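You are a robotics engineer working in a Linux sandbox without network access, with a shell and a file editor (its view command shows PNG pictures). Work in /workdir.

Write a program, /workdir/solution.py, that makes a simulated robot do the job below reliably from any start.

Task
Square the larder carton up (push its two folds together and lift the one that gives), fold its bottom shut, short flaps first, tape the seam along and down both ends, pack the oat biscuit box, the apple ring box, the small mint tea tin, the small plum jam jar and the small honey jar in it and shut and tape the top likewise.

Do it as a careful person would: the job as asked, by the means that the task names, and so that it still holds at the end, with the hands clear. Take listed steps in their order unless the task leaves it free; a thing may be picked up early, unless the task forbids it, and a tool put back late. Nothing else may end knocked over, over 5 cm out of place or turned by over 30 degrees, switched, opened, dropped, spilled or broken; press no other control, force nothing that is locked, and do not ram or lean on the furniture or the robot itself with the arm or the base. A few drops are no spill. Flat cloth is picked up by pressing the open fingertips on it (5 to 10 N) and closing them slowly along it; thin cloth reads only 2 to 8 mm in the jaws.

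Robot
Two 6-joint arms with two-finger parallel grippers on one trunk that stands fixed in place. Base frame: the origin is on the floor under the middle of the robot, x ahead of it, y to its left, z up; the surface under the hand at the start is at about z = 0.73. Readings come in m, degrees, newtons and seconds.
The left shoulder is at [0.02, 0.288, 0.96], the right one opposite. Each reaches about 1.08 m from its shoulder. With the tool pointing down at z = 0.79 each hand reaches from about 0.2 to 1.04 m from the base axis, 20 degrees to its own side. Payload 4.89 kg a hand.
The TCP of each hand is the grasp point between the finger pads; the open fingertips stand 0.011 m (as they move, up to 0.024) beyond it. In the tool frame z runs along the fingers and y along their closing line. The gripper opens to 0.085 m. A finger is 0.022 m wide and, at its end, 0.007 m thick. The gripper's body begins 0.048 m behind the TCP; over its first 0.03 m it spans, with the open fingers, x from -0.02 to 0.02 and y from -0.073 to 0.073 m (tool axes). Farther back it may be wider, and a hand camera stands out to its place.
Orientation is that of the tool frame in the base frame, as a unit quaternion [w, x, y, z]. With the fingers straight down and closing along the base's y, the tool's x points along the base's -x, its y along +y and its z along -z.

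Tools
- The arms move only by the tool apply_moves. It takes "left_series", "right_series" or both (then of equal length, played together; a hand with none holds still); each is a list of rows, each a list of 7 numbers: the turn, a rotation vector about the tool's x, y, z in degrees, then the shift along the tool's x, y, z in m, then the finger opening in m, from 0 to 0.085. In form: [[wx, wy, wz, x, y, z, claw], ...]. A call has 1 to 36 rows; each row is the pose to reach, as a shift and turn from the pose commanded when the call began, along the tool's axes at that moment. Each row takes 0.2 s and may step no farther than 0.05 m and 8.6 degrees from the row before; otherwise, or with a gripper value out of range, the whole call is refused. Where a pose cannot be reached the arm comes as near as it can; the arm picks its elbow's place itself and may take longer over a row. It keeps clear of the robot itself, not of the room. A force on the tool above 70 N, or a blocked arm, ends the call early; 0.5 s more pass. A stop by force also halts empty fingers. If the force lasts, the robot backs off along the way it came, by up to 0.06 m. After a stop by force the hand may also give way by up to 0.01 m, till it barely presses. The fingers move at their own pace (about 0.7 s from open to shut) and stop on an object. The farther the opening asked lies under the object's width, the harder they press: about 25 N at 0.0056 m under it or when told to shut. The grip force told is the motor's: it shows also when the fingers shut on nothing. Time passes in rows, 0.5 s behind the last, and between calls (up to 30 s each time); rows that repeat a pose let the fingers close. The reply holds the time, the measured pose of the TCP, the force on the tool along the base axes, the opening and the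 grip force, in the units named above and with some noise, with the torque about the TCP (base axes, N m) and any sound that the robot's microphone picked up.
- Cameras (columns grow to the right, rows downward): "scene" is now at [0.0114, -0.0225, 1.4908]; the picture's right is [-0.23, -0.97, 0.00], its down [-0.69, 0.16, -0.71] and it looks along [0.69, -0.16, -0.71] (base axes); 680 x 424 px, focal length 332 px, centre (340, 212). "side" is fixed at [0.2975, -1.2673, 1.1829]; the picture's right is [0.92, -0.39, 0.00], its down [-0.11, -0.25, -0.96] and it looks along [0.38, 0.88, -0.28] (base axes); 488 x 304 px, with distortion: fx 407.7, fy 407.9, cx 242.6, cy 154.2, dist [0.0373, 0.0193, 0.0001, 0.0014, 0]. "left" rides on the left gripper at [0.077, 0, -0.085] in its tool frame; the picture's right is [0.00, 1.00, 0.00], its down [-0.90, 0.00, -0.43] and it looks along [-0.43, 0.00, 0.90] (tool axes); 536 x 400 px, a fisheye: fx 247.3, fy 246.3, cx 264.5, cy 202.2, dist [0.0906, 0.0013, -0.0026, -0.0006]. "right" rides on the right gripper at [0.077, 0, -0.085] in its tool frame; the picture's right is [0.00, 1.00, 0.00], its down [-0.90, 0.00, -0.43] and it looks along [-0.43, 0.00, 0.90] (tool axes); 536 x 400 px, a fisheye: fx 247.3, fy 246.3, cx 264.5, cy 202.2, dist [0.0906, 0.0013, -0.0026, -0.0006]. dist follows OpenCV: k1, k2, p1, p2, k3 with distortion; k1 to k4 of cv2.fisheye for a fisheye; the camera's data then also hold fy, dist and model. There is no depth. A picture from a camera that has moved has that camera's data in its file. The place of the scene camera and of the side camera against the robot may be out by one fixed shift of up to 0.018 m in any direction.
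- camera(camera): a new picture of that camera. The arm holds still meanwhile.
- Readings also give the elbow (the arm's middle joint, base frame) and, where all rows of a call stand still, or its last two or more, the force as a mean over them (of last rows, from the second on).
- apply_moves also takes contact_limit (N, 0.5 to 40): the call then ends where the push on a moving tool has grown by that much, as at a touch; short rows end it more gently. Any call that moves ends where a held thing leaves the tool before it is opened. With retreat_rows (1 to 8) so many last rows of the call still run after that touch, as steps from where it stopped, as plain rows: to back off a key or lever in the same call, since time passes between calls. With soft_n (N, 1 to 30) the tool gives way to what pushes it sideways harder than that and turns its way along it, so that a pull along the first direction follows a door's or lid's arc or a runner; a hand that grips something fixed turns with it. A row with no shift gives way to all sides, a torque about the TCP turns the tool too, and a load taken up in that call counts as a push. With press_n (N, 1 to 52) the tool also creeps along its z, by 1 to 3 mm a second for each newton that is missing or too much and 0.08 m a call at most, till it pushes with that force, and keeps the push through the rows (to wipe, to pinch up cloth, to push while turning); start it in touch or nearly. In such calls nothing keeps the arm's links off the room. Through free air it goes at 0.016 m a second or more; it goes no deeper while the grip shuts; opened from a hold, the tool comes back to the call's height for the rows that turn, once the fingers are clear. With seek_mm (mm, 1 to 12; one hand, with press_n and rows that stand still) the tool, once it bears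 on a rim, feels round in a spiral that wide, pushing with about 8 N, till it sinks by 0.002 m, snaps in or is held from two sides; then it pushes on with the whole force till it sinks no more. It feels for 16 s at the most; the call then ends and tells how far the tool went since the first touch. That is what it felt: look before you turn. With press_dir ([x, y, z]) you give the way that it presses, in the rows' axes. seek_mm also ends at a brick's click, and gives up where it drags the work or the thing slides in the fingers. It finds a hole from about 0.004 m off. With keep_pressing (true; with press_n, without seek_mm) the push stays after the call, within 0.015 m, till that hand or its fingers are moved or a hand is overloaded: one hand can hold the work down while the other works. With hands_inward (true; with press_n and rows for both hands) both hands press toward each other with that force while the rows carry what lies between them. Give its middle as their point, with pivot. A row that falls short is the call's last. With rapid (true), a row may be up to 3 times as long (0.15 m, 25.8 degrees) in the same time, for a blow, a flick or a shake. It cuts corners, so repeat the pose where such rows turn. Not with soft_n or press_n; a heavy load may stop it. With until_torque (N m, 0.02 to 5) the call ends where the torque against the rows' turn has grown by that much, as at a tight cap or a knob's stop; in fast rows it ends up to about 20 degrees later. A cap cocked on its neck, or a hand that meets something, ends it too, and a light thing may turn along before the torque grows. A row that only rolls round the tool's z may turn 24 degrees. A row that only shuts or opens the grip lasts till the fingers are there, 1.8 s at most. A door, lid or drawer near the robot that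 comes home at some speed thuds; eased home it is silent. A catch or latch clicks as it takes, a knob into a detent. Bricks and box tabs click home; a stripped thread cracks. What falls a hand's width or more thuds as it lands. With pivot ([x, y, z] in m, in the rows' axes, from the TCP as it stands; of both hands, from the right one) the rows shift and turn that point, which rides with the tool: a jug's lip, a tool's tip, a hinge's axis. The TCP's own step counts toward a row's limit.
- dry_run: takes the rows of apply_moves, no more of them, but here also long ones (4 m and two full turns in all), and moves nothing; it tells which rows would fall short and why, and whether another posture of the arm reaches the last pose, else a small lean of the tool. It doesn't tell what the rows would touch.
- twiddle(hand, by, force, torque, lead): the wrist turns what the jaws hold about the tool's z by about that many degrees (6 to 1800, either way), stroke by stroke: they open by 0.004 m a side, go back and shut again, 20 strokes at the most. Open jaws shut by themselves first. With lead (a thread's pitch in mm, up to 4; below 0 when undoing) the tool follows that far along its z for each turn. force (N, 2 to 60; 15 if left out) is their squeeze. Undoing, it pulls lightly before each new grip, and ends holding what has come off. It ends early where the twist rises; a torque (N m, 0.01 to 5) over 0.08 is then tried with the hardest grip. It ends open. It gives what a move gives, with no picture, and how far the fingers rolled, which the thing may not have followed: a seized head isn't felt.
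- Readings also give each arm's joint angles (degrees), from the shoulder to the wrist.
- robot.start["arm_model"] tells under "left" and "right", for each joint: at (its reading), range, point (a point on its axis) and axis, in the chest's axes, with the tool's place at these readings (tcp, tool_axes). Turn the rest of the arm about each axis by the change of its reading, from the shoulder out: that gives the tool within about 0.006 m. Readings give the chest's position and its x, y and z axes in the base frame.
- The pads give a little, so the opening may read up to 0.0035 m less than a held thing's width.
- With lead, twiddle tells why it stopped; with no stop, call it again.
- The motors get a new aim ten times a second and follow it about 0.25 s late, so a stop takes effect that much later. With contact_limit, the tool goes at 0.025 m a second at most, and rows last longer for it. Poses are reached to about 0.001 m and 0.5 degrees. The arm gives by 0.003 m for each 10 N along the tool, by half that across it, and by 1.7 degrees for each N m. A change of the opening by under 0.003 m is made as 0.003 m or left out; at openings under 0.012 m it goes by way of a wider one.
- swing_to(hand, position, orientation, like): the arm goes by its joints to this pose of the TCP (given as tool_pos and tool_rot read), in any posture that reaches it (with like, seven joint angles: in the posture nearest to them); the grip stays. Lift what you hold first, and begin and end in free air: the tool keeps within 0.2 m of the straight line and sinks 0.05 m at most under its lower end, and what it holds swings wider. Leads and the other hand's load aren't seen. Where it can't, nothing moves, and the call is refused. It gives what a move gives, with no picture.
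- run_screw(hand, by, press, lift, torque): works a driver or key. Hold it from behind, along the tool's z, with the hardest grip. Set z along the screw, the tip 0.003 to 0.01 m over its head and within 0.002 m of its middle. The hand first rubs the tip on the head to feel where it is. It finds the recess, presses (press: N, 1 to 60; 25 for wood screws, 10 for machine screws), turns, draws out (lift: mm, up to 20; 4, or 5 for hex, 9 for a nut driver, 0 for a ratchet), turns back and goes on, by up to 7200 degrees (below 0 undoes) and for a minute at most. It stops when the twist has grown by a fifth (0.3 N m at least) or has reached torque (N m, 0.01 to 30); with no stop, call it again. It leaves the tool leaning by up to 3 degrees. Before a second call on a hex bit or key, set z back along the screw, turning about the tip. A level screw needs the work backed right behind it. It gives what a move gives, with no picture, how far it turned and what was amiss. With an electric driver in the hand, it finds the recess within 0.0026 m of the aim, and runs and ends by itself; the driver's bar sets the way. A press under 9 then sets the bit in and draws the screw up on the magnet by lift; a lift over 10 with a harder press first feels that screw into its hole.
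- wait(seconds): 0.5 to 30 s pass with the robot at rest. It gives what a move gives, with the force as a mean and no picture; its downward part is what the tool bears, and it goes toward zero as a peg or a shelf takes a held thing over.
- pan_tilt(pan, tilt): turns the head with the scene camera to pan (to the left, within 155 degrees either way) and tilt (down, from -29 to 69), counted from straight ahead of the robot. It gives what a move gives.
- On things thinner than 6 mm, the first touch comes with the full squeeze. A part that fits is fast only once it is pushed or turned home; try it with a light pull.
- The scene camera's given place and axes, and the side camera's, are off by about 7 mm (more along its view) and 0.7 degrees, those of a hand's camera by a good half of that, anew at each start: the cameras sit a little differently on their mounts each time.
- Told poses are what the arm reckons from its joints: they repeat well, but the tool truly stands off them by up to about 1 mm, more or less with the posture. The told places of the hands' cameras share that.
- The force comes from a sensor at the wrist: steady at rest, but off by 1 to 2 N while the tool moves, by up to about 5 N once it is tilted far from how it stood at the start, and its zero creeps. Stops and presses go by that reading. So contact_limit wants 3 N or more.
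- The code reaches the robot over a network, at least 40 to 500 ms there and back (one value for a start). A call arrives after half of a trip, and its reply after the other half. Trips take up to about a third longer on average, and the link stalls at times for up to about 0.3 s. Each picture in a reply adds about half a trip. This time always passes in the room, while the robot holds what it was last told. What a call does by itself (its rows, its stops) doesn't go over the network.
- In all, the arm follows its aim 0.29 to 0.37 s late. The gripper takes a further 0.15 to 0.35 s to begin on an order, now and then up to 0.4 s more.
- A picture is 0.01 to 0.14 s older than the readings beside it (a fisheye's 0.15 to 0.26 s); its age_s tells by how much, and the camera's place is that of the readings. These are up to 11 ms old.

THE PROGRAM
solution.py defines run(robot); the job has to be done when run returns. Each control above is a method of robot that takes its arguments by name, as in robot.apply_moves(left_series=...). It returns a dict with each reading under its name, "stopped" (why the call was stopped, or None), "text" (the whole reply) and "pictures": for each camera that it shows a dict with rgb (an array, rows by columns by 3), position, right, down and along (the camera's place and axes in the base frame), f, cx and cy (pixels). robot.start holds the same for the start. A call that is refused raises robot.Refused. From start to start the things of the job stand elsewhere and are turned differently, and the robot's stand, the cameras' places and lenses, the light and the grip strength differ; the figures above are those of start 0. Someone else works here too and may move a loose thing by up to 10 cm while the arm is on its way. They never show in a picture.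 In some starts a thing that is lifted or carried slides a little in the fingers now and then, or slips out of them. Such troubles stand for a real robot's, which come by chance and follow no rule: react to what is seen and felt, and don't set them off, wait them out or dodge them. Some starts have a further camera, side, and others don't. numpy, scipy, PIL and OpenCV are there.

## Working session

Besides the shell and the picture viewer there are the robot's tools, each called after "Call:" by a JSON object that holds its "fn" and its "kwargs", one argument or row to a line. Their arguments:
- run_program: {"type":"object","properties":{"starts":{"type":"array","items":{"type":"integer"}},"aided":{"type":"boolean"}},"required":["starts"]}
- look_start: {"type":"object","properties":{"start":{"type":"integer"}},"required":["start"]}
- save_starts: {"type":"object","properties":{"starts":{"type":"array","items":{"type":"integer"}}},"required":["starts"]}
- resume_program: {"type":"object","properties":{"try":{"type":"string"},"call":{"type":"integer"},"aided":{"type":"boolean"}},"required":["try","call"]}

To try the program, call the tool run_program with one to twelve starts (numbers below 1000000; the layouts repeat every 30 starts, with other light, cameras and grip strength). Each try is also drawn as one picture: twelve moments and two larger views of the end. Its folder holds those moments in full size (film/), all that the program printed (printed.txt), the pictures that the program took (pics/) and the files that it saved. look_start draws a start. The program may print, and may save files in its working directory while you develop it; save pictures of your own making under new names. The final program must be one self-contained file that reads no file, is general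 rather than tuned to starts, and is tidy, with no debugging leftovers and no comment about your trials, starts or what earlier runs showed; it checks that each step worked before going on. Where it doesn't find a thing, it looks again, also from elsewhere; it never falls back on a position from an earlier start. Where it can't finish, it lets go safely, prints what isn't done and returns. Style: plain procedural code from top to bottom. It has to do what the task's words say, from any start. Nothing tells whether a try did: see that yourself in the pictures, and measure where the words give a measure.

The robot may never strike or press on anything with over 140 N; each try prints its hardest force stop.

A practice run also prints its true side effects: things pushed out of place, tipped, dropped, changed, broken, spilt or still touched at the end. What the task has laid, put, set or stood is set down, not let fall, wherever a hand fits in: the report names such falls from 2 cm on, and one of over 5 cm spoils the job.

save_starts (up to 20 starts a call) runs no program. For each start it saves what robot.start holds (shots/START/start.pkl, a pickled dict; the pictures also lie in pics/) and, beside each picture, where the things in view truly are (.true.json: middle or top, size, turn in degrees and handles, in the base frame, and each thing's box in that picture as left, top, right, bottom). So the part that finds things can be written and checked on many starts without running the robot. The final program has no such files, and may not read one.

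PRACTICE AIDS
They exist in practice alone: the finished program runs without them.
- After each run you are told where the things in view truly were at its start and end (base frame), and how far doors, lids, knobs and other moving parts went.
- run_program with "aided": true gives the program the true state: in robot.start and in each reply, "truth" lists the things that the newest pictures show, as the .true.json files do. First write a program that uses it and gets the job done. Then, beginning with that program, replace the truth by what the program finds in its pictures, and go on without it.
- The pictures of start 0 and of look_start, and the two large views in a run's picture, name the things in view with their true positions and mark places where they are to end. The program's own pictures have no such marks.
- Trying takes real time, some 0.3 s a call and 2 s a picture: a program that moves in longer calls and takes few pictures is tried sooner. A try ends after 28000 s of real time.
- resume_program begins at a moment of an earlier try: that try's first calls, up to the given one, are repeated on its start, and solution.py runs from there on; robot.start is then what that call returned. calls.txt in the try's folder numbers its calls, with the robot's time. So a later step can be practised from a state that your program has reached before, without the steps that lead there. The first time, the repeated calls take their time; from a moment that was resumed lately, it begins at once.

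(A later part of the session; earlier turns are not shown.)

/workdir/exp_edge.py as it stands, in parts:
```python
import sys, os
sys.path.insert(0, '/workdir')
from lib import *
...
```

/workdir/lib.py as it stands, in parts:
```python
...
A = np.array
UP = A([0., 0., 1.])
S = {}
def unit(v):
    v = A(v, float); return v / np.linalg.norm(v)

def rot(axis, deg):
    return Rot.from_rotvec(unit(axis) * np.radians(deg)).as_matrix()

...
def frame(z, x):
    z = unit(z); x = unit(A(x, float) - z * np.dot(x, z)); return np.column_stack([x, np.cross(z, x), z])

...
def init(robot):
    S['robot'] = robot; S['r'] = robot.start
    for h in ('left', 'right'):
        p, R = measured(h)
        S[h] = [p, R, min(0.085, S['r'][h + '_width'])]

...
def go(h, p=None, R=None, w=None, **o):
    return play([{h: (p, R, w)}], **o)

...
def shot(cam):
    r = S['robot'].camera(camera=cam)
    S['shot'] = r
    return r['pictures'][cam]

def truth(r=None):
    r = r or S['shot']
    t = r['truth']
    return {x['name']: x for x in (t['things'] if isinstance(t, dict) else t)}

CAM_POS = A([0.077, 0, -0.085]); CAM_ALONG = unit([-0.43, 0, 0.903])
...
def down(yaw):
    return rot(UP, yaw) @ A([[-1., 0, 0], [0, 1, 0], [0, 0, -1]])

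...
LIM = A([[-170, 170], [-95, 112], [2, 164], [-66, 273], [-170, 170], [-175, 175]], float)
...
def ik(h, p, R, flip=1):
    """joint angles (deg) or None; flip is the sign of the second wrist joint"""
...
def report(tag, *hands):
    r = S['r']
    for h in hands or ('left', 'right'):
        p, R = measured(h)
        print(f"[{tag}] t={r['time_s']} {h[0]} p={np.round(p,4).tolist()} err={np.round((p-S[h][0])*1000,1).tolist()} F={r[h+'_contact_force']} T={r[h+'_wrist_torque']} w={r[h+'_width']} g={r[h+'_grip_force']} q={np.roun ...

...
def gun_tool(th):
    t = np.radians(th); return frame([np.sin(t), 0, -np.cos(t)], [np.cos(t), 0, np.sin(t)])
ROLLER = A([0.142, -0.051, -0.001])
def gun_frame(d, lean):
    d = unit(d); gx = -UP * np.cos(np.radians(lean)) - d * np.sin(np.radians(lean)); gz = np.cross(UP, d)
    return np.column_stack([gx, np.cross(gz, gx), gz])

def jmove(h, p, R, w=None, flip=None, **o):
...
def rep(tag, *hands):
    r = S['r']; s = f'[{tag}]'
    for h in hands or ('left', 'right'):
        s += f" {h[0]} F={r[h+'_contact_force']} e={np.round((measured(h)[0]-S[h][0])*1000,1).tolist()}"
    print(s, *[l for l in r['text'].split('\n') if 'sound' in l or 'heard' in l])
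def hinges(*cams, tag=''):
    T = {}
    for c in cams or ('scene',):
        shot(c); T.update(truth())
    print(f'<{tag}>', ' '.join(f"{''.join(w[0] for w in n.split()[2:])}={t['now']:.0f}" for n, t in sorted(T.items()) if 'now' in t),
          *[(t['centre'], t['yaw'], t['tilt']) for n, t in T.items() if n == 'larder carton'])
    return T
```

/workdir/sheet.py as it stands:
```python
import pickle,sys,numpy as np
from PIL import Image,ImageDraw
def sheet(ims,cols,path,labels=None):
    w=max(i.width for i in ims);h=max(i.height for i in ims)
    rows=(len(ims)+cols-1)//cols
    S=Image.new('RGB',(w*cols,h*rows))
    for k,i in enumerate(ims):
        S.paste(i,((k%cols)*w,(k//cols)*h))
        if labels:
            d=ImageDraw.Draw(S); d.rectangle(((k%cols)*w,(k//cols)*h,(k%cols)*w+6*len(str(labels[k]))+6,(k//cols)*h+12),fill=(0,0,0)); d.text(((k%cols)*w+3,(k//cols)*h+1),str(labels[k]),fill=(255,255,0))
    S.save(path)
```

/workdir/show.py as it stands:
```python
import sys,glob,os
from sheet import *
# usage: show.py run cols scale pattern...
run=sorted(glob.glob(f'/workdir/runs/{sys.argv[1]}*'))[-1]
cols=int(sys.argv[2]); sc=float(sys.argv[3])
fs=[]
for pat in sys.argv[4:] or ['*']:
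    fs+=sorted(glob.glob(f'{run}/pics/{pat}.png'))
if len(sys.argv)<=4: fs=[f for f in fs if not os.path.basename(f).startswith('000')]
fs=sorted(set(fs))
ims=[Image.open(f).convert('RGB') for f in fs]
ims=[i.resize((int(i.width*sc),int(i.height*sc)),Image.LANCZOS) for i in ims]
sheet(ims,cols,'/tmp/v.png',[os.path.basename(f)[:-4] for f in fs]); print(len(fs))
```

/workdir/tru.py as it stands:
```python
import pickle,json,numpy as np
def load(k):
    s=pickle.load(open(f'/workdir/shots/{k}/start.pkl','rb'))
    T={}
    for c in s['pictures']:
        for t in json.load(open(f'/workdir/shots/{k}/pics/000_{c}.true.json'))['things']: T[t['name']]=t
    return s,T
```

View /tmp/v.png

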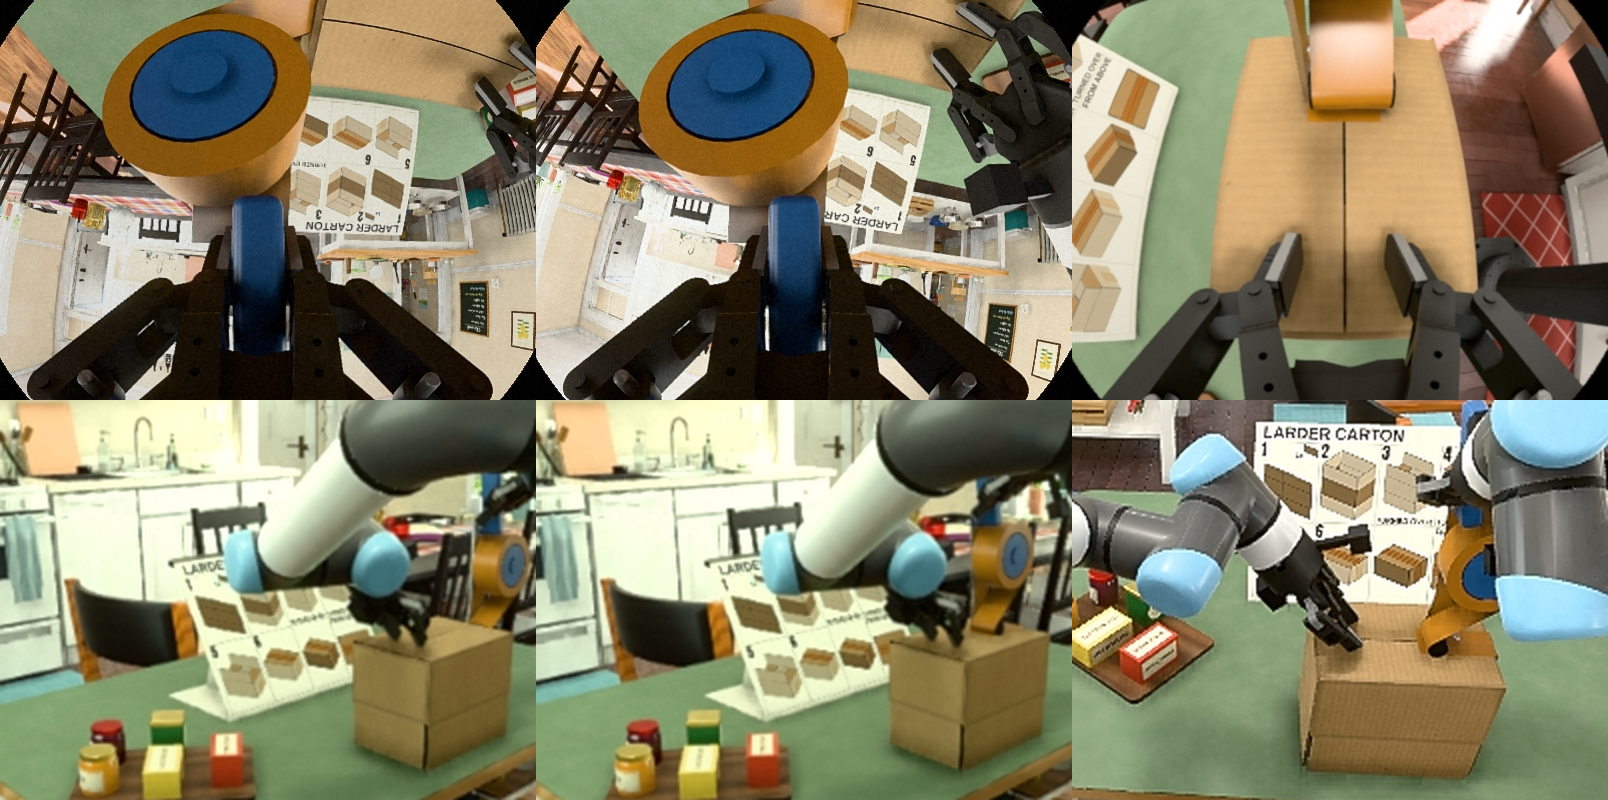

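```bash
cd /workdir; cp solution.py exp_tape1.py
cat > solution.py <<'E'
import sys, os
sys.path.insert(0, '/workdir')
from lib import *

def force(h): return A(S['r'][h + '_contact_force'])
def run(robot):
    init(robot); S['right'][2] = 0.0; S['left'][2] = 0.05
    C = rot(UP, -90); ex, ey = C[:, 0], C[:, 1]
    M = A([0.704, -0.188, 0.91]); W = lambda x, y, z: M + C @ A([x, y, z])
    grip = A([-0.053, -0.017, -0.002]); Rg = gun_tool(42)
    def at(x, z, lean):
        G2 = gun_frame(-ex, lean)
        return W(x, 0, z) + G2 @ (grip - ROLLER), G2 @ Rg, 0
    for z in (0.03, 0.06, 0.12):
        go('right', *at(0.03, z, 10), step=0.006, hold=3); rep(z); shot('left'); hinges()
    go('left', S['left'][0] + 0.05 * UP, step=0.008, hold=3); rep('off'); hinges(); shot('left')
    go('right', *at(0.2, 0.15, 0), step=0.015, hold=3); rep('away'); hinges(); shot('left'); shot('right')
    robot.wait(seconds=10); hinges()
E
```

```text
(no output)
```

Call:
{"fn": "resume_program", "kwargs": {
  "try": "027_start6",
  "call": 149,
  "aided": true
}}

```text
start 6: the program ran to its end; ended at 325 s after 18 calls; force stops 0; side effects: lp gun is still touched; picture: runs/028_start6/film.png
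truly, at the start (base frame, m): larder carton middle [0.74, -0.135, 0.732], turned -90.0 degrees; oat biscuit box middle [0.851, 0.246, 0.761], turned 142.0 degrees; larder carton inside top [0.695, -0.135, 0.808], turned -90.0 degrees; apple ring box middle [0.813, 0.161, 0.765], turned 142.0 degrees; small mint tea tin middle [0.933, 0.182, 0.774], turned 142.0 degrees; small plum jam jar middle [0.977, 0.261, 0.771], turned 142.0 degrees; small honey jar middle [0.901, 0.32, 0.771], turned 142.0 degrees; larder carton back bottom flap middle [0.651, -0.285, 0.741], turned to 0.0 degrees (shut 90.0, open 0.0); larder carton right bottom flap middle [0.655, -0.32, 0.734], turned to -0.0 degrees (shut 90.0, open 0.0); larder carton front bottom flap middle [0.651, -0.135, 0.732], turned to 0.0 degrees (shut 90.0, open 0.0); larder carton left bottom flap middle [0.655, -0.1, 0.738], turned to 0.0 degrees (shut 90.0, open 0.0); larder carton back wall middle [0.74, -0.285, 0.741], turned to 178.0 degrees (shut 90.0, open 0.0); larder carton left wall middle [0.74, -0.1, 0.738], turned to 2.0 degrees (shut 90.0, open 0.0); larder carton back top flap middle [0.829, -0.285, 0.741], turned to 0.0 degrees (shut 90.0, open 0.0); larder carton front top flap middle [0.829, -0.135, 0.732], turned to 0.0 degrees (shut 90.0, open 0.0); larder carton left top flap middle [0.825, -0.1, 0.738], turned to 0.0 degrees (shut 90.0, open 0.0)
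truly, at the end (base frame, m): larder carton middle [0.627, -0.188, 0.856], turned -90.0 degrees; oat biscuit box middle [0.851, 0.246, 0.761], turned 142.0 degrees; larder carton inside top [0.704, -0.187, 0.901], turned -90.0 degrees; apple ring box middle [0.813, 0.161, 0.765], turned 142.0 degrees; small mint tea tin middle [0.933, 0.182, 0.774], turned 142.0 degrees; small plum jam jar middle [0.977, 0.261, 0.771], turned 142.0 degrees; small honey jar middle [0.901, 0.32, 0.771], turned 142.0 degrees; larder carton left bottom flap middle [0.704, -0.114, 0.903], turned to 90.0 degrees (shut 90.0, open 0.0); blue tape gun middle [0.707, -0.441, 1.196], turned -166.0 degrees; larder carton front bottom flap middle [0.666, -0.188, 0.907], turned to 90.3 degrees (shut 90.0, open 0.0); larder carton back bottom flap middle [0.743, -0.187, 0.907], turned to 90.3 degrees (shut 90.0, open 0.0); larder carton left wall middle [0.704, -0.075, 0.856], turned to 90.0 degrees (shut 90.0, open 0.0); larder carton back wall middle [0.781, -0.187, 0.856], turned to 90.0 degrees (shut 90.0, open 0.0); larder carton right bottom flap middle [0.705, -0.261, 0.903], turned to 90.0 degrees (shut 90.0, open 0.0); larder carton left top flap middle [0.704, -0.075, 0.772], turned to -0.0 degrees (shut 90.0, open 0.0); larder carton right wall middle [0.705, -0.299, 0.856], turned to 90.0 degrees (shut 90.0, open 0.0)
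truly, parts that move: larder carton back bottom flap turns from 90 (shut) to 0 (open) degrees: 0 at the start, 0 to 90.3 on the way, 90.3 at the end; larder carton right bottom flap turns from 90 (shut) to 0 (open) degrees: -0 at the start, -0 to 90 on the way, 90 at the end; larder carton front bottom flap turns from 90 (shut) to 0 (open) degrees: 0 at the start, 0 to 90.3 on the way, 90.3 at the end; larder carton left bottom flap turns from 90 (shut) to 0 (open) degrees: 0 at the start, 0 to 90 on the way, 90 at the end; larder carton back wall turns from 90 (shut) to 0 (open) degrees: 178 at the start, 90 to 178 on the way, 90 at the end; larder carton left wall turns from 90 (shut) to 0 (open) degrees: 2 at the start, 2 to 90 on the way, 90 at the end; larder carton back top flap turns from 90 (shut) to 0 (open) degrees: 0 at the start, 0 to 1.9 on the way, 1.9 at the end; larder carton front top flap turns from 90 (shut) to 0 (open) degrees: 0 at the start, 0 to 1.6 on the way, 0.8 at the end
[0.03] l F=[0.4, 2.3, 15.2] e=[0.0, 0.0, 0.0] r F=[0.9, 1.1, -6.6] e=[0.5, -0.2, -4.9]
<> bbf=90 bw=90 fbf=90 ftf=1 lbf=90 ltf=-0 lw=90 rbf=90 ([0.627, -0.188, 0.856], -90.0, 90)
[0.06] l F=[0.2, 2.5, 15.6] e=[0.0, 0.0, 0.0] r F=[0.9, 1.3, -7.4] e=[0.9, -0.5, -5.4]
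<> bbf=90 bw=90 fbf=90 ftf=1 lbf=90 ltf=-0 lw=90 rbf=90 ([0.627, -0.188, 0.856], -90.0, 90)
[0.12] l F=[0.6, 2.2, 15.5] e=[0.0, 0.0, 0.0] r F=[0.5, 0.9, -7.1] e=[1.2, -0.6, -5.4] heard: snap
<> bbf=90 bw=90 fbf=90 ftf=1 lbf=90 ltf=-0 lw=90 rbf=90 ([0.627, -0.188, 0.856], -90.0, 90)
stopped: stopped in row 4 (left hand): the held thing left the tool; the commanded pose is now the measured one
[off] l F=[0.5, 0.0, 0.0] e=[0.0, 0.0, 0.0] r F=[0.5, 0.9, -7.2] e=[1.6, -0.7, -5.7]
<> bbf=90 bw=90 fbf=90 lbf=90 ltf=-0 lw=90 rbf=90 rw=90 ([0.627, -0.188, 0.856], -90.0, 90)
[away] l F=[0.6, 0.3, -0.2] e=[0.1, -0.1, 0.3] r F=[0.2, 1.1, -6.4] e=[3.5, -1.0, -7.1]
<> bbf=90 bw=90 fbf=90 lbf=90 ltf=-0 lw=90 rbf=90 rw=90 ([0.627, -0.188, 0.856], -90.0, 90)
<> bbf=90 bw=90 fbf=90 lbf=90 ltf=-0 lw=90 rbf=90 rw=90 ([0.627, -0.188, 0.856], -90.0, 90)
```

```bash
cd /workdir; python3 show.py 028 3 1 '*left' 1[89]*right; ls runs/028_start6/pics | grep png | tr '\n' ' '
```

```text
6
187_left.png 189_left.png 190_scene.png 192_left.png 193_scene.png 195_left.png 196_scene.png 198_scene.png 199_left.png 201_scene.png 202_left.png 203_right.png 205_scene.png 
```

View /tmp/v.png

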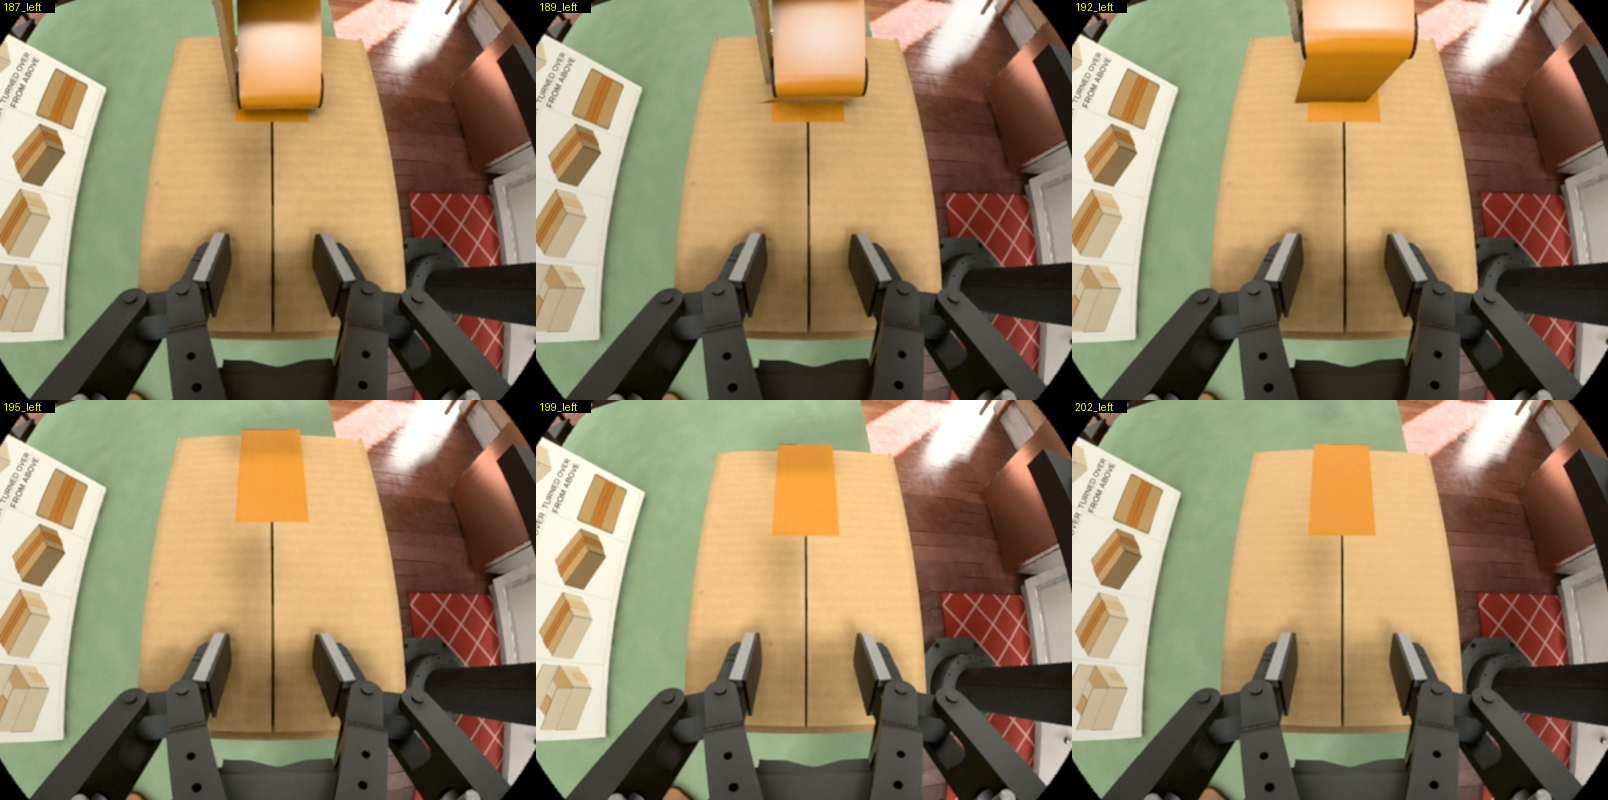

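```bash
cd /workdir
python3 - <<'E'
from tru import *
names=('oat biscuit box','apple ring box','small mint tea tin','small plum jam jar','small honey jar')
for k in range(30):
    s,T=load(k)
    c=T.get('larder carton')
    if c is None: print(k,'no carton',[ (n[13:],t['centre'][:2]) for n,t in T.items() if 'carton' in n][:2]); continue
    O=np.array(c['centre'][:2]); a=np.radians(c['yaw']); C=np.array([[np.cos(a),-np.sin(a)],[np.sin(a),np.cos(a)]])
    G=np.array([T[n]['centre'][:2] for n in names if n in T])
    loc=(G-O)@C
    dl=np.linalg.norm(G-[.06,.42],axis=1); dr=np.linalg.norm(G-[.06,-.42],axis=1)
    fold=O+C@[-.11,0]; w=O+C@[.03,-.03]
    i=np.argmax(loc[:,0])
    print(k,O,int(c['yaw']),'fold %.2f D %.2f Dr %.2f'%(np.linalg.norm(fold-[.06,.42]),np.linalg.norm(w-[.06,.42]),np.linalg.norm(w-[.06,-.42])),'near',loc[i].round(2),'L',np.round(dl*100).astype(int),'R',np.round(dr*100).astype(int),int(T[names[0]]['yaw']))
E
```

```text
0 [ 0.722 -0.264] -80 fold 0.86 D 0.96 Dr 0.65 near [-0.26  0.24] L [87 94 83 75 79] R [88 97 94 87 81] -95
1 [ 0.833 -0.198] -103 fold 0.95 D 0.98 Dr 0.76 near [-0.36 -0.  ] L [81 89 87 79 73] R [100 103 110 109  99] -139
2 [ 0.769 -0.195] -85 fold 0.86 D 0.94 Dr 0.71 near [-0.21  0.08] L [85 77 79 87 92] R [98 97 88 89 98] 29
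3 [ 0.866 -0.16 ] -99 fold 0.95 D 0.98 Dr 0.81 near [-0.28 -0.07] L [87 83 95 99 93] R [104  95 104 113 113] 124
4 [ 0.662 -0.151] -100 fold 0.77 D 0.82 Dr 0.62 near [-0.23  0.13] L [79 73 85 92 87] R [ 94  85  90  99 102] 103
5 [ 0.79  -0.235] -90 fold 0.91 D 0.98 Dr 0.72 near [-0.22  0.09] L [88 93 98 96 86] R [ 96  92 104 108 101] 170
6 [ 0.74  -0.135] -90 fold 0.81 D 0.87 Dr 0.70 near [-0.3   0.07] L [81 80 90 93 85] R [103  95 106 114 112] 142
7 [ 0.863 -0.306] -95 fold 1.02 D 1.08 Dr 0.78 near [-0.21 -0.1 ] L [91 85 82 88 96] R [91 94 82 79 88] 1
8 [ 0.839 -0.177] -109 fold 0.95 D 0.96 Dr 0.77 near [-0.25 -0.06] L [83 76 88 95 91] R [ 99  91  95 104 108] 98
9 [ 0.749 -0.113] -57 fold 0.77 D 0.89 Dr 0.73 near [-0.13  0.28] L [78 70 82 89 86] R [100  92  94 103 108] 94
10 [ 0.841 -0.201] -71 fold 0.91 D 1.01 Dr 0.78 near [-0.19  0.19] L [92 85 83 90 97] R [103 104  93  92 101] 14
11 [ 0.787 -0.259] -96 fold 0.93 D 0.99 Dr 0.71 near [-0.24  0.07] L [85 94 85 76 76] R [84 91 93 87 79] -116
12 [ 0.74  -0.285] -90 fold 0.90 D 0.98 Dr 0.66 near [-0.22  0.08] L [82 90 79 71 74] R [76 84 84 77 69] -105
13 [ 0.758 -0.179] -99 fold 0.87 D 0.91 Dr 0.70 near [-0.22 -0.01] L [74 81 83 77 69] R [87 85 96 99 91] -168Traceback (most recent call last):
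  File "<stdin>", line 6, in <module>
KeyError: 'centre'
```

```bash
cd /workdir; python3 - <<'E'
from tru import *
names=('oat biscuit box','apple ring box','small mint tea tin','small plum jam jar','small honey jar')
for k in range(14,30):
    s,T=load(k)
    c=T.get('larder carton')
    if c is None or 'centre' not in c:
        c=T['larder carton front top flap'] if 'larder carton front top flap' in T else None
        if c is None: print(k,'none',list(T)); continue
        d=np.array(c['centre'][:2])-c['pivot'][:2]; d/=np.linalg.norm(d); c=dict(centre=np.array(c['pivot'][:2])-0.0505*d,yaw=np.degrees(np.arctan2(d[1],d[0]))-90)
    O=np.array(c['centre'][:2]); a=np.radians(c['yaw']); C=np.array([[np.cos(a),-np.sin(a)],[np.sin(a),np.cos(a)]])
    G=np.array([T[n]['centre'][:2] for n in names if n in T])
    loc=(G-O)@C
    dl=np.linalg.norm(G-[.06,.42],axis=1); dr=np.linalg.norm(G-[.06,-.42],axis=1)
    fold=O+C@[-.11,0]; w=O+C@[.03,-.03]
    i=np.argmax(loc[:,0])
    print(k,O.round(3),int(c['yaw']),'fold %.2f D %.2f Dr %.2f'%(np.linalg.norm(fold-[.06,.42]),np.linalg.norm(w-[.06,.42]),np.linalg.norm(w-[.06,-.42])),'near',loc[i].round(2),'L',np.round(dl*100).astype(int),'R',np.round(dr*100).astype(int),int(T[names[0]]['yaw']))
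E
```

```text
14 none ['oat biscuit box', 'larder carton inside', 'apple ring box', 'small mint tea tin', 'small plum jam jar', 'small honey jar', 'larder carton back bottom flap', 'larder carton right bottom flap', 'larder carton front bottom flap', 'larder carton left bottom flap', 'larder carton back wall', 'larder carton right wall', 'larder carton left wall', 'larder goods board']
15 [ 0.766 -0.133] -67 fold 0.80 D 0.91 Dr 0.73 near [-0.18  0.1 ] L [79 71 72 81 86] R [98 97 88 88 98] 32
16 [ 0.79  -0.135] -90 fold 0.85 D 0.91 Dr 0.74 near [-0.19  0.  ] L [80 78 70 72 82] R [ 94 100  88  81  87] -16
17 [ 0.84  -0.185] -90 fold 0.92 D 0.98 Dr 0.78 near [-0.21  0.03] L [88 79 81 90 95] R [101 100  91  92 102] 32
18 [ 0.791 -0.215] -60 fold 0.87 D 0.99 Dr 0.74 near [-0.18  0.15] L [77 68 78 87 86] R [90 84 81 88 96] 69
19 [ 0.715 -0.219] -65 fold 0.81 D 0.93 Dr 0.66 near [-0.13  0.26] L [90 86 80 84 93] R [ 99 103  91  86  94] -9
20 [ 0.801 -0.269] -68 fold 0.91 D 1.03 Dr 0.73 near [-0.26  0.26] L [86 84 95 98 90] R [ 99  90 101 109 108] 135
21 [ 0.855 -0.129] -98 fold 0.92 D 0.95 Dr 0.81 near [-0.31  0.01] L [89 82 81 89 96] R [114 113 104 104 114] 31
22 [ 0.82  -0.214] -92 fold 0.93 D 0.99 Dr 0.75 near [-0.2   0.08] L [96 97 86 86 95] R [102 109  97  90  94] -34
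23 [ 0.812 -0.02 ] -98 fold 0.84 D 0.86 Dr 0.81 near [-0.19 -0.09] L [79 76 69 72 82] R [104 109  97  91  99] -1
24 [ 0.79  -0.285] -90 fold 0.94 D 1.01 Dr 0.71 near [-0.26  0.08] L [86 76 84 93 95] R [95 90 85 90 99] 53
25 [ 0.709 -0.201] -85 fold 0.82 D 0.90 Dr 0.65 near [-0.19  0.15] L [87 84 76 80 89] R [ 95 100  88  82  89] -14
26 [ 0.858 -0.316] -89 fold 1.01 D 1.09 Dr 0.77 near [-0.27  0.09] L [ 93 100 103  98  89] R [ 97  96 107 110 101] -178
27 [ 0.775 -0.19 ] -81 fold 0.86 D 0.94 Dr 0.72 near [-0.2   0.16] L [91 89 81 84 93] R [102 107  95  89  96] -14
28 [ 0.706 -0.169] -30 fold 0.77 D 0.91 Dr 0.69 near [-0.21  0.23] L [63 64 53 52 61] R [71 80 72 63 62] -53
29 [ 0.844 -0.191] -109 fold 0.96 D 0.98 Dr 0.77 near [-0.24 -0.05] L [80 89 84 75 71] R [ 90  94 100  97  88] -132
```

```bash
cd /workdir; cat >> lib.py <<'E'

BASE = {'left': A([0.06, 0.42, 0.96]), 'right': A([0.06, -0.42, 0.96])}
def can(h, p, R, margin=4):
    q = ik(h, p, R)
    return q is not None and q[2] > 18 and np.all(q > LIM[:, 0] + margin) and np.all(q < LIM[:, 1] - margin)
def flat(v):
    return unit([v[0], v[1], 0])
def view_pose(h, target, az, height):
    out = flat(target - BASE[h]); side = rot(UP, az) @ out
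    for pull in np.arange(0, 0.4, 0.02):
        eye = target + UP * height - out * pull
        Cv = frame(target - eye, side) @ rot([0, 1, 0], 10)
        p = eye - Cv @ CAM_POS
        if can(h, p, Cv): return p, Cv
def park(*hands):
    for h in hands:
        jmove(h, A([0.36, np.sign(BASE[h][1]) * 0.5, 1.1]), down(0), 0.085)
E
cat > solution.py <<'E'
import sys, os, pickle
sys.path.insert(0, '/workdir')
from lib import *

def run(robot):
    init(robot); log = []; T = {}
    def snap(cam, tag):
        p = shot(cam); t = truth()
        for n in t:
            if 'centre' in t[n]: T[n] = t[n]
        log.append((tag, cam, {k: v for k, v in p.items()}, {k: v for k, v in S['shot'].items() if k not in ('pictures', 'truth')}))
    park('left', 'right'); snap('scene', 'park')
    robot.pan_tilt(pan=-15, tilt=45); snap('scene', 'park2')
    c = T['larder carton']; O = A(c['centre']) + rot(UP, c['yaw']) @ A([0.073, 0, 0])
    for az, hgt in ((180, 0.33), (45, 0.30), (-70, 0.28)):
        jmove('right', *view_pose('right', O, az, hgt), hold=2); snap('right', 'carton')
    if 'blue tape gun' in T:
        for az in (-45, 180):
            jmove('right', *view_pose('right', A(T['blue tape gun']['centre']), az, 0.28), hold=2); snap('right', 'gun')
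    G = np.mean([T[n]['centre'] for n in ('oat biscuit box', 'apple ring box', 'small mint tea tin', 'small plum jam jar', 'small honey jar')], 0)
    jmove('right', *view_pose('right', G, 45, 0.3), hold=2); snap('right', 'goods')
    park('right')
    jmove('left', *view_pose('left', G, -45, 0.28), hold=2); snap('left', 'goods')
    jmove('left', *view_pose('left', O, -45, 0.3), hold=2); snap('left', 'carton')
    park('left')
    pickle.dump((log, T), open('looks.pkl', 'wb'))
    robot.pan_tilt(pan=120, tilt=0)
E
python3 - <<'E'
from lib import *
for O in ([0.86,-0.38,0.73],[0.66,-0.22,0.73],[0.76,-0.66,0.76],[1.0,0.1,0.77]):
  for h in ('right','left'):
    for az in (180,45,-70,-45):
        v=view_pose(h,A(O),az,0.3); print(O,h,az,v and (v[0].round(2),ik(h,*v).round()))
print(ik('left',A([0.36,0.5,1.1]),down(0)))
E
```

```text
[0.86, -0.38, 0.73] right 180 (array([ 0.91, -0.38,  0.94]), array([-6., 62., 25., 80., 91., -9.]))
[0.86, -0.38, 0.73] right 45 (array([ 0.82, -0.43,  0.93]), array([-13.,  37.,  74., 116.,  81., 119.]))
[0.86, -0.38, 0.73] right -70 (array([ 0.84, -0.32,  0.93]), array([   0.,   42.,   64.,  110.,   99., -113.]))
[0.86, -0.38, 0.73] right -45 (array([ 0.81, -0.34,  0.93]), array([  -2.,   37.,   74.,  119.,   96., -140.]))
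[0.86, -0.38, 0.73] left 180 (array([ 0.75, -0.27,  1.  ]), array([ 36.,  60.,  33., 123.,  85.,  -8.]))
[0.86, -0.38, 0.73] left 45 (array([ 0.73, -0.32,  0.92]), array([  41.,   66.,   32.,  130.,   95., -136.]))
[0.86, -0.38, 0.73] left -70 (array([ 0.81, -0.25,  0.94]), array([ 30.,  68.,  27., 122.,  73.,  95.]))
[0.86, -0.38, 0.73] left -45 (array([ 0.8 , -0.25,  0.92]), array([ 31.,  66.,  33., 128.,  76., 120.]))
[0.66, -0.22, 0.73] right 180 (array([ 0.72, -0.2 ,  0.93]), array([  8.,  36.,  71.,  97.,  92., -10.]))
[0.66, -0.22, 0.73] right 45 (array([ 0.63, -0.27,  0.93]), array([ -3.,  16., 106., 126.,  81., 114.]))
[0.66, -0.22, 0.73] right -70 (array([ 0.62, -0.17,  0.93]), array([  15.,   21.,   99.,  124.,   99., -114.]))
[0.66, -0.22, 0.73] right -45 (array([ 0.61, -0.19,  0.93]), array([  12.,   16.,  106.,  130.,   96., -142.]))
[0.66, -0.22, 0.73] left 180 (array([ 0.66, -0.22,  0.95]), array([38., 57., 33., 95., 89., -9.]))
[0.66, -0.22, 0.73] left 45 (array([ 0.6 , -0.22,  0.93]), array([  42.,   48.,   55.,  110.,   96., -140.]))
[0.66, -0.22, 0.73] left -70 (array([ 0.69, -0.17,  0.93]), array([31., 55., 41., 96., 80., 94.]))
[0.66, -0.22, 0.73] left -45 (array([ 0.66, -0.16,  0.93]), array([ 32.,  48.,  55., 107.,  81., 121.]))
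[0.76, -0.66, 0.76] right 180 (array([ 0.82, -0.68,  0.96]), array([-28.,  54.,  36.,  79.,  92.,  -9.]))
[0.76, -0.66, 0.76] right 45 (array([ 0.71, -0.69,  0.96]), array([-37.,  27.,  85., 116.,  81., 118.]))
[0.76, -0.66, 0.76] right -70 (array([ 0.76, -0.6 ,  0.96]), array([ -22.,   32.,   76.,  113.,   99., -113.]))
[0.76, -0.66, 0.76] right -45 (array([ 0.73, -0.61,  0.96]), array([ -24.,   27.,   85.,  120.,   96., -141.]))
[0.76, -0.66, 0.76] left 180 (array([ 0.62, -0.44,  1.05]), array([ 48.,  64.,  23., 129.,  84.,  -7.]))
[0.76, -0.66, 0.76] left 45 (array([ 0.59, -0.49,  0.96]), array([  54.,   72.,   24.,  146.,   96., -129.]))
[0.76, -0.66, 0.76] left -70 (array([ 0.68, -0.42,  0.98]), array([ 42.,  71.,  23., 138.,  69.,  94.]))
[0.76, -0.66, 0.76] left -45 (array([ 0.67, -0.43,  0.96]), array([ 43.,  71.,  26., 144.,  71., 117.]))
[1.0, 0.1, 0.77] right 180 (array([0.9 , 0.05, 1.03]), array([ 20.,  58.,  29., 113.,  86.,  -8.]))
[1.0, 0.1, 0.77] right 45 (array([0.93, 0.01, 0.96]), array([ 15.,  61.,  32., 117.,  77., 121.]))
[1.0, 0.1, 0.77] right -70 (array([0.88, 0.1 , 0.97]), array([  27.,   65.,   25.,  115.,   98., -111.]))
[1.0, 0.1, 0.77] right -45 (array([0.88, 0.09, 0.96]), array([  25.,   62.,   32.,  119.,   96., -138.]))
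[1.0, 0.1, 0.77] left 180 (array([0.94, 0.12, 1.01]), array([ 10.,  58.,  28., 104.,  87.,  -9.]))
[1.0, 0.1, 0.77] left 45 (array([0.92, 0.08, 0.97]), array([  15.,   60.,   31.,  105.,   96., -139.]))
[1.0, 0.1, 0.77] left -70 (array([0.96, 0.17, 0.97]), array([ 4., 63., 24., 98., 77., 95.]))
[1.0, 0.1, 0.77] left -45 (array([0.95, 0.16, 0.97]), array([  5.,  59.,  30., 102.,  80., 122.]))
[-40.4996037  -29.87396448 117.90437757  88.03041309  90.
 -40.4996037 ]
```

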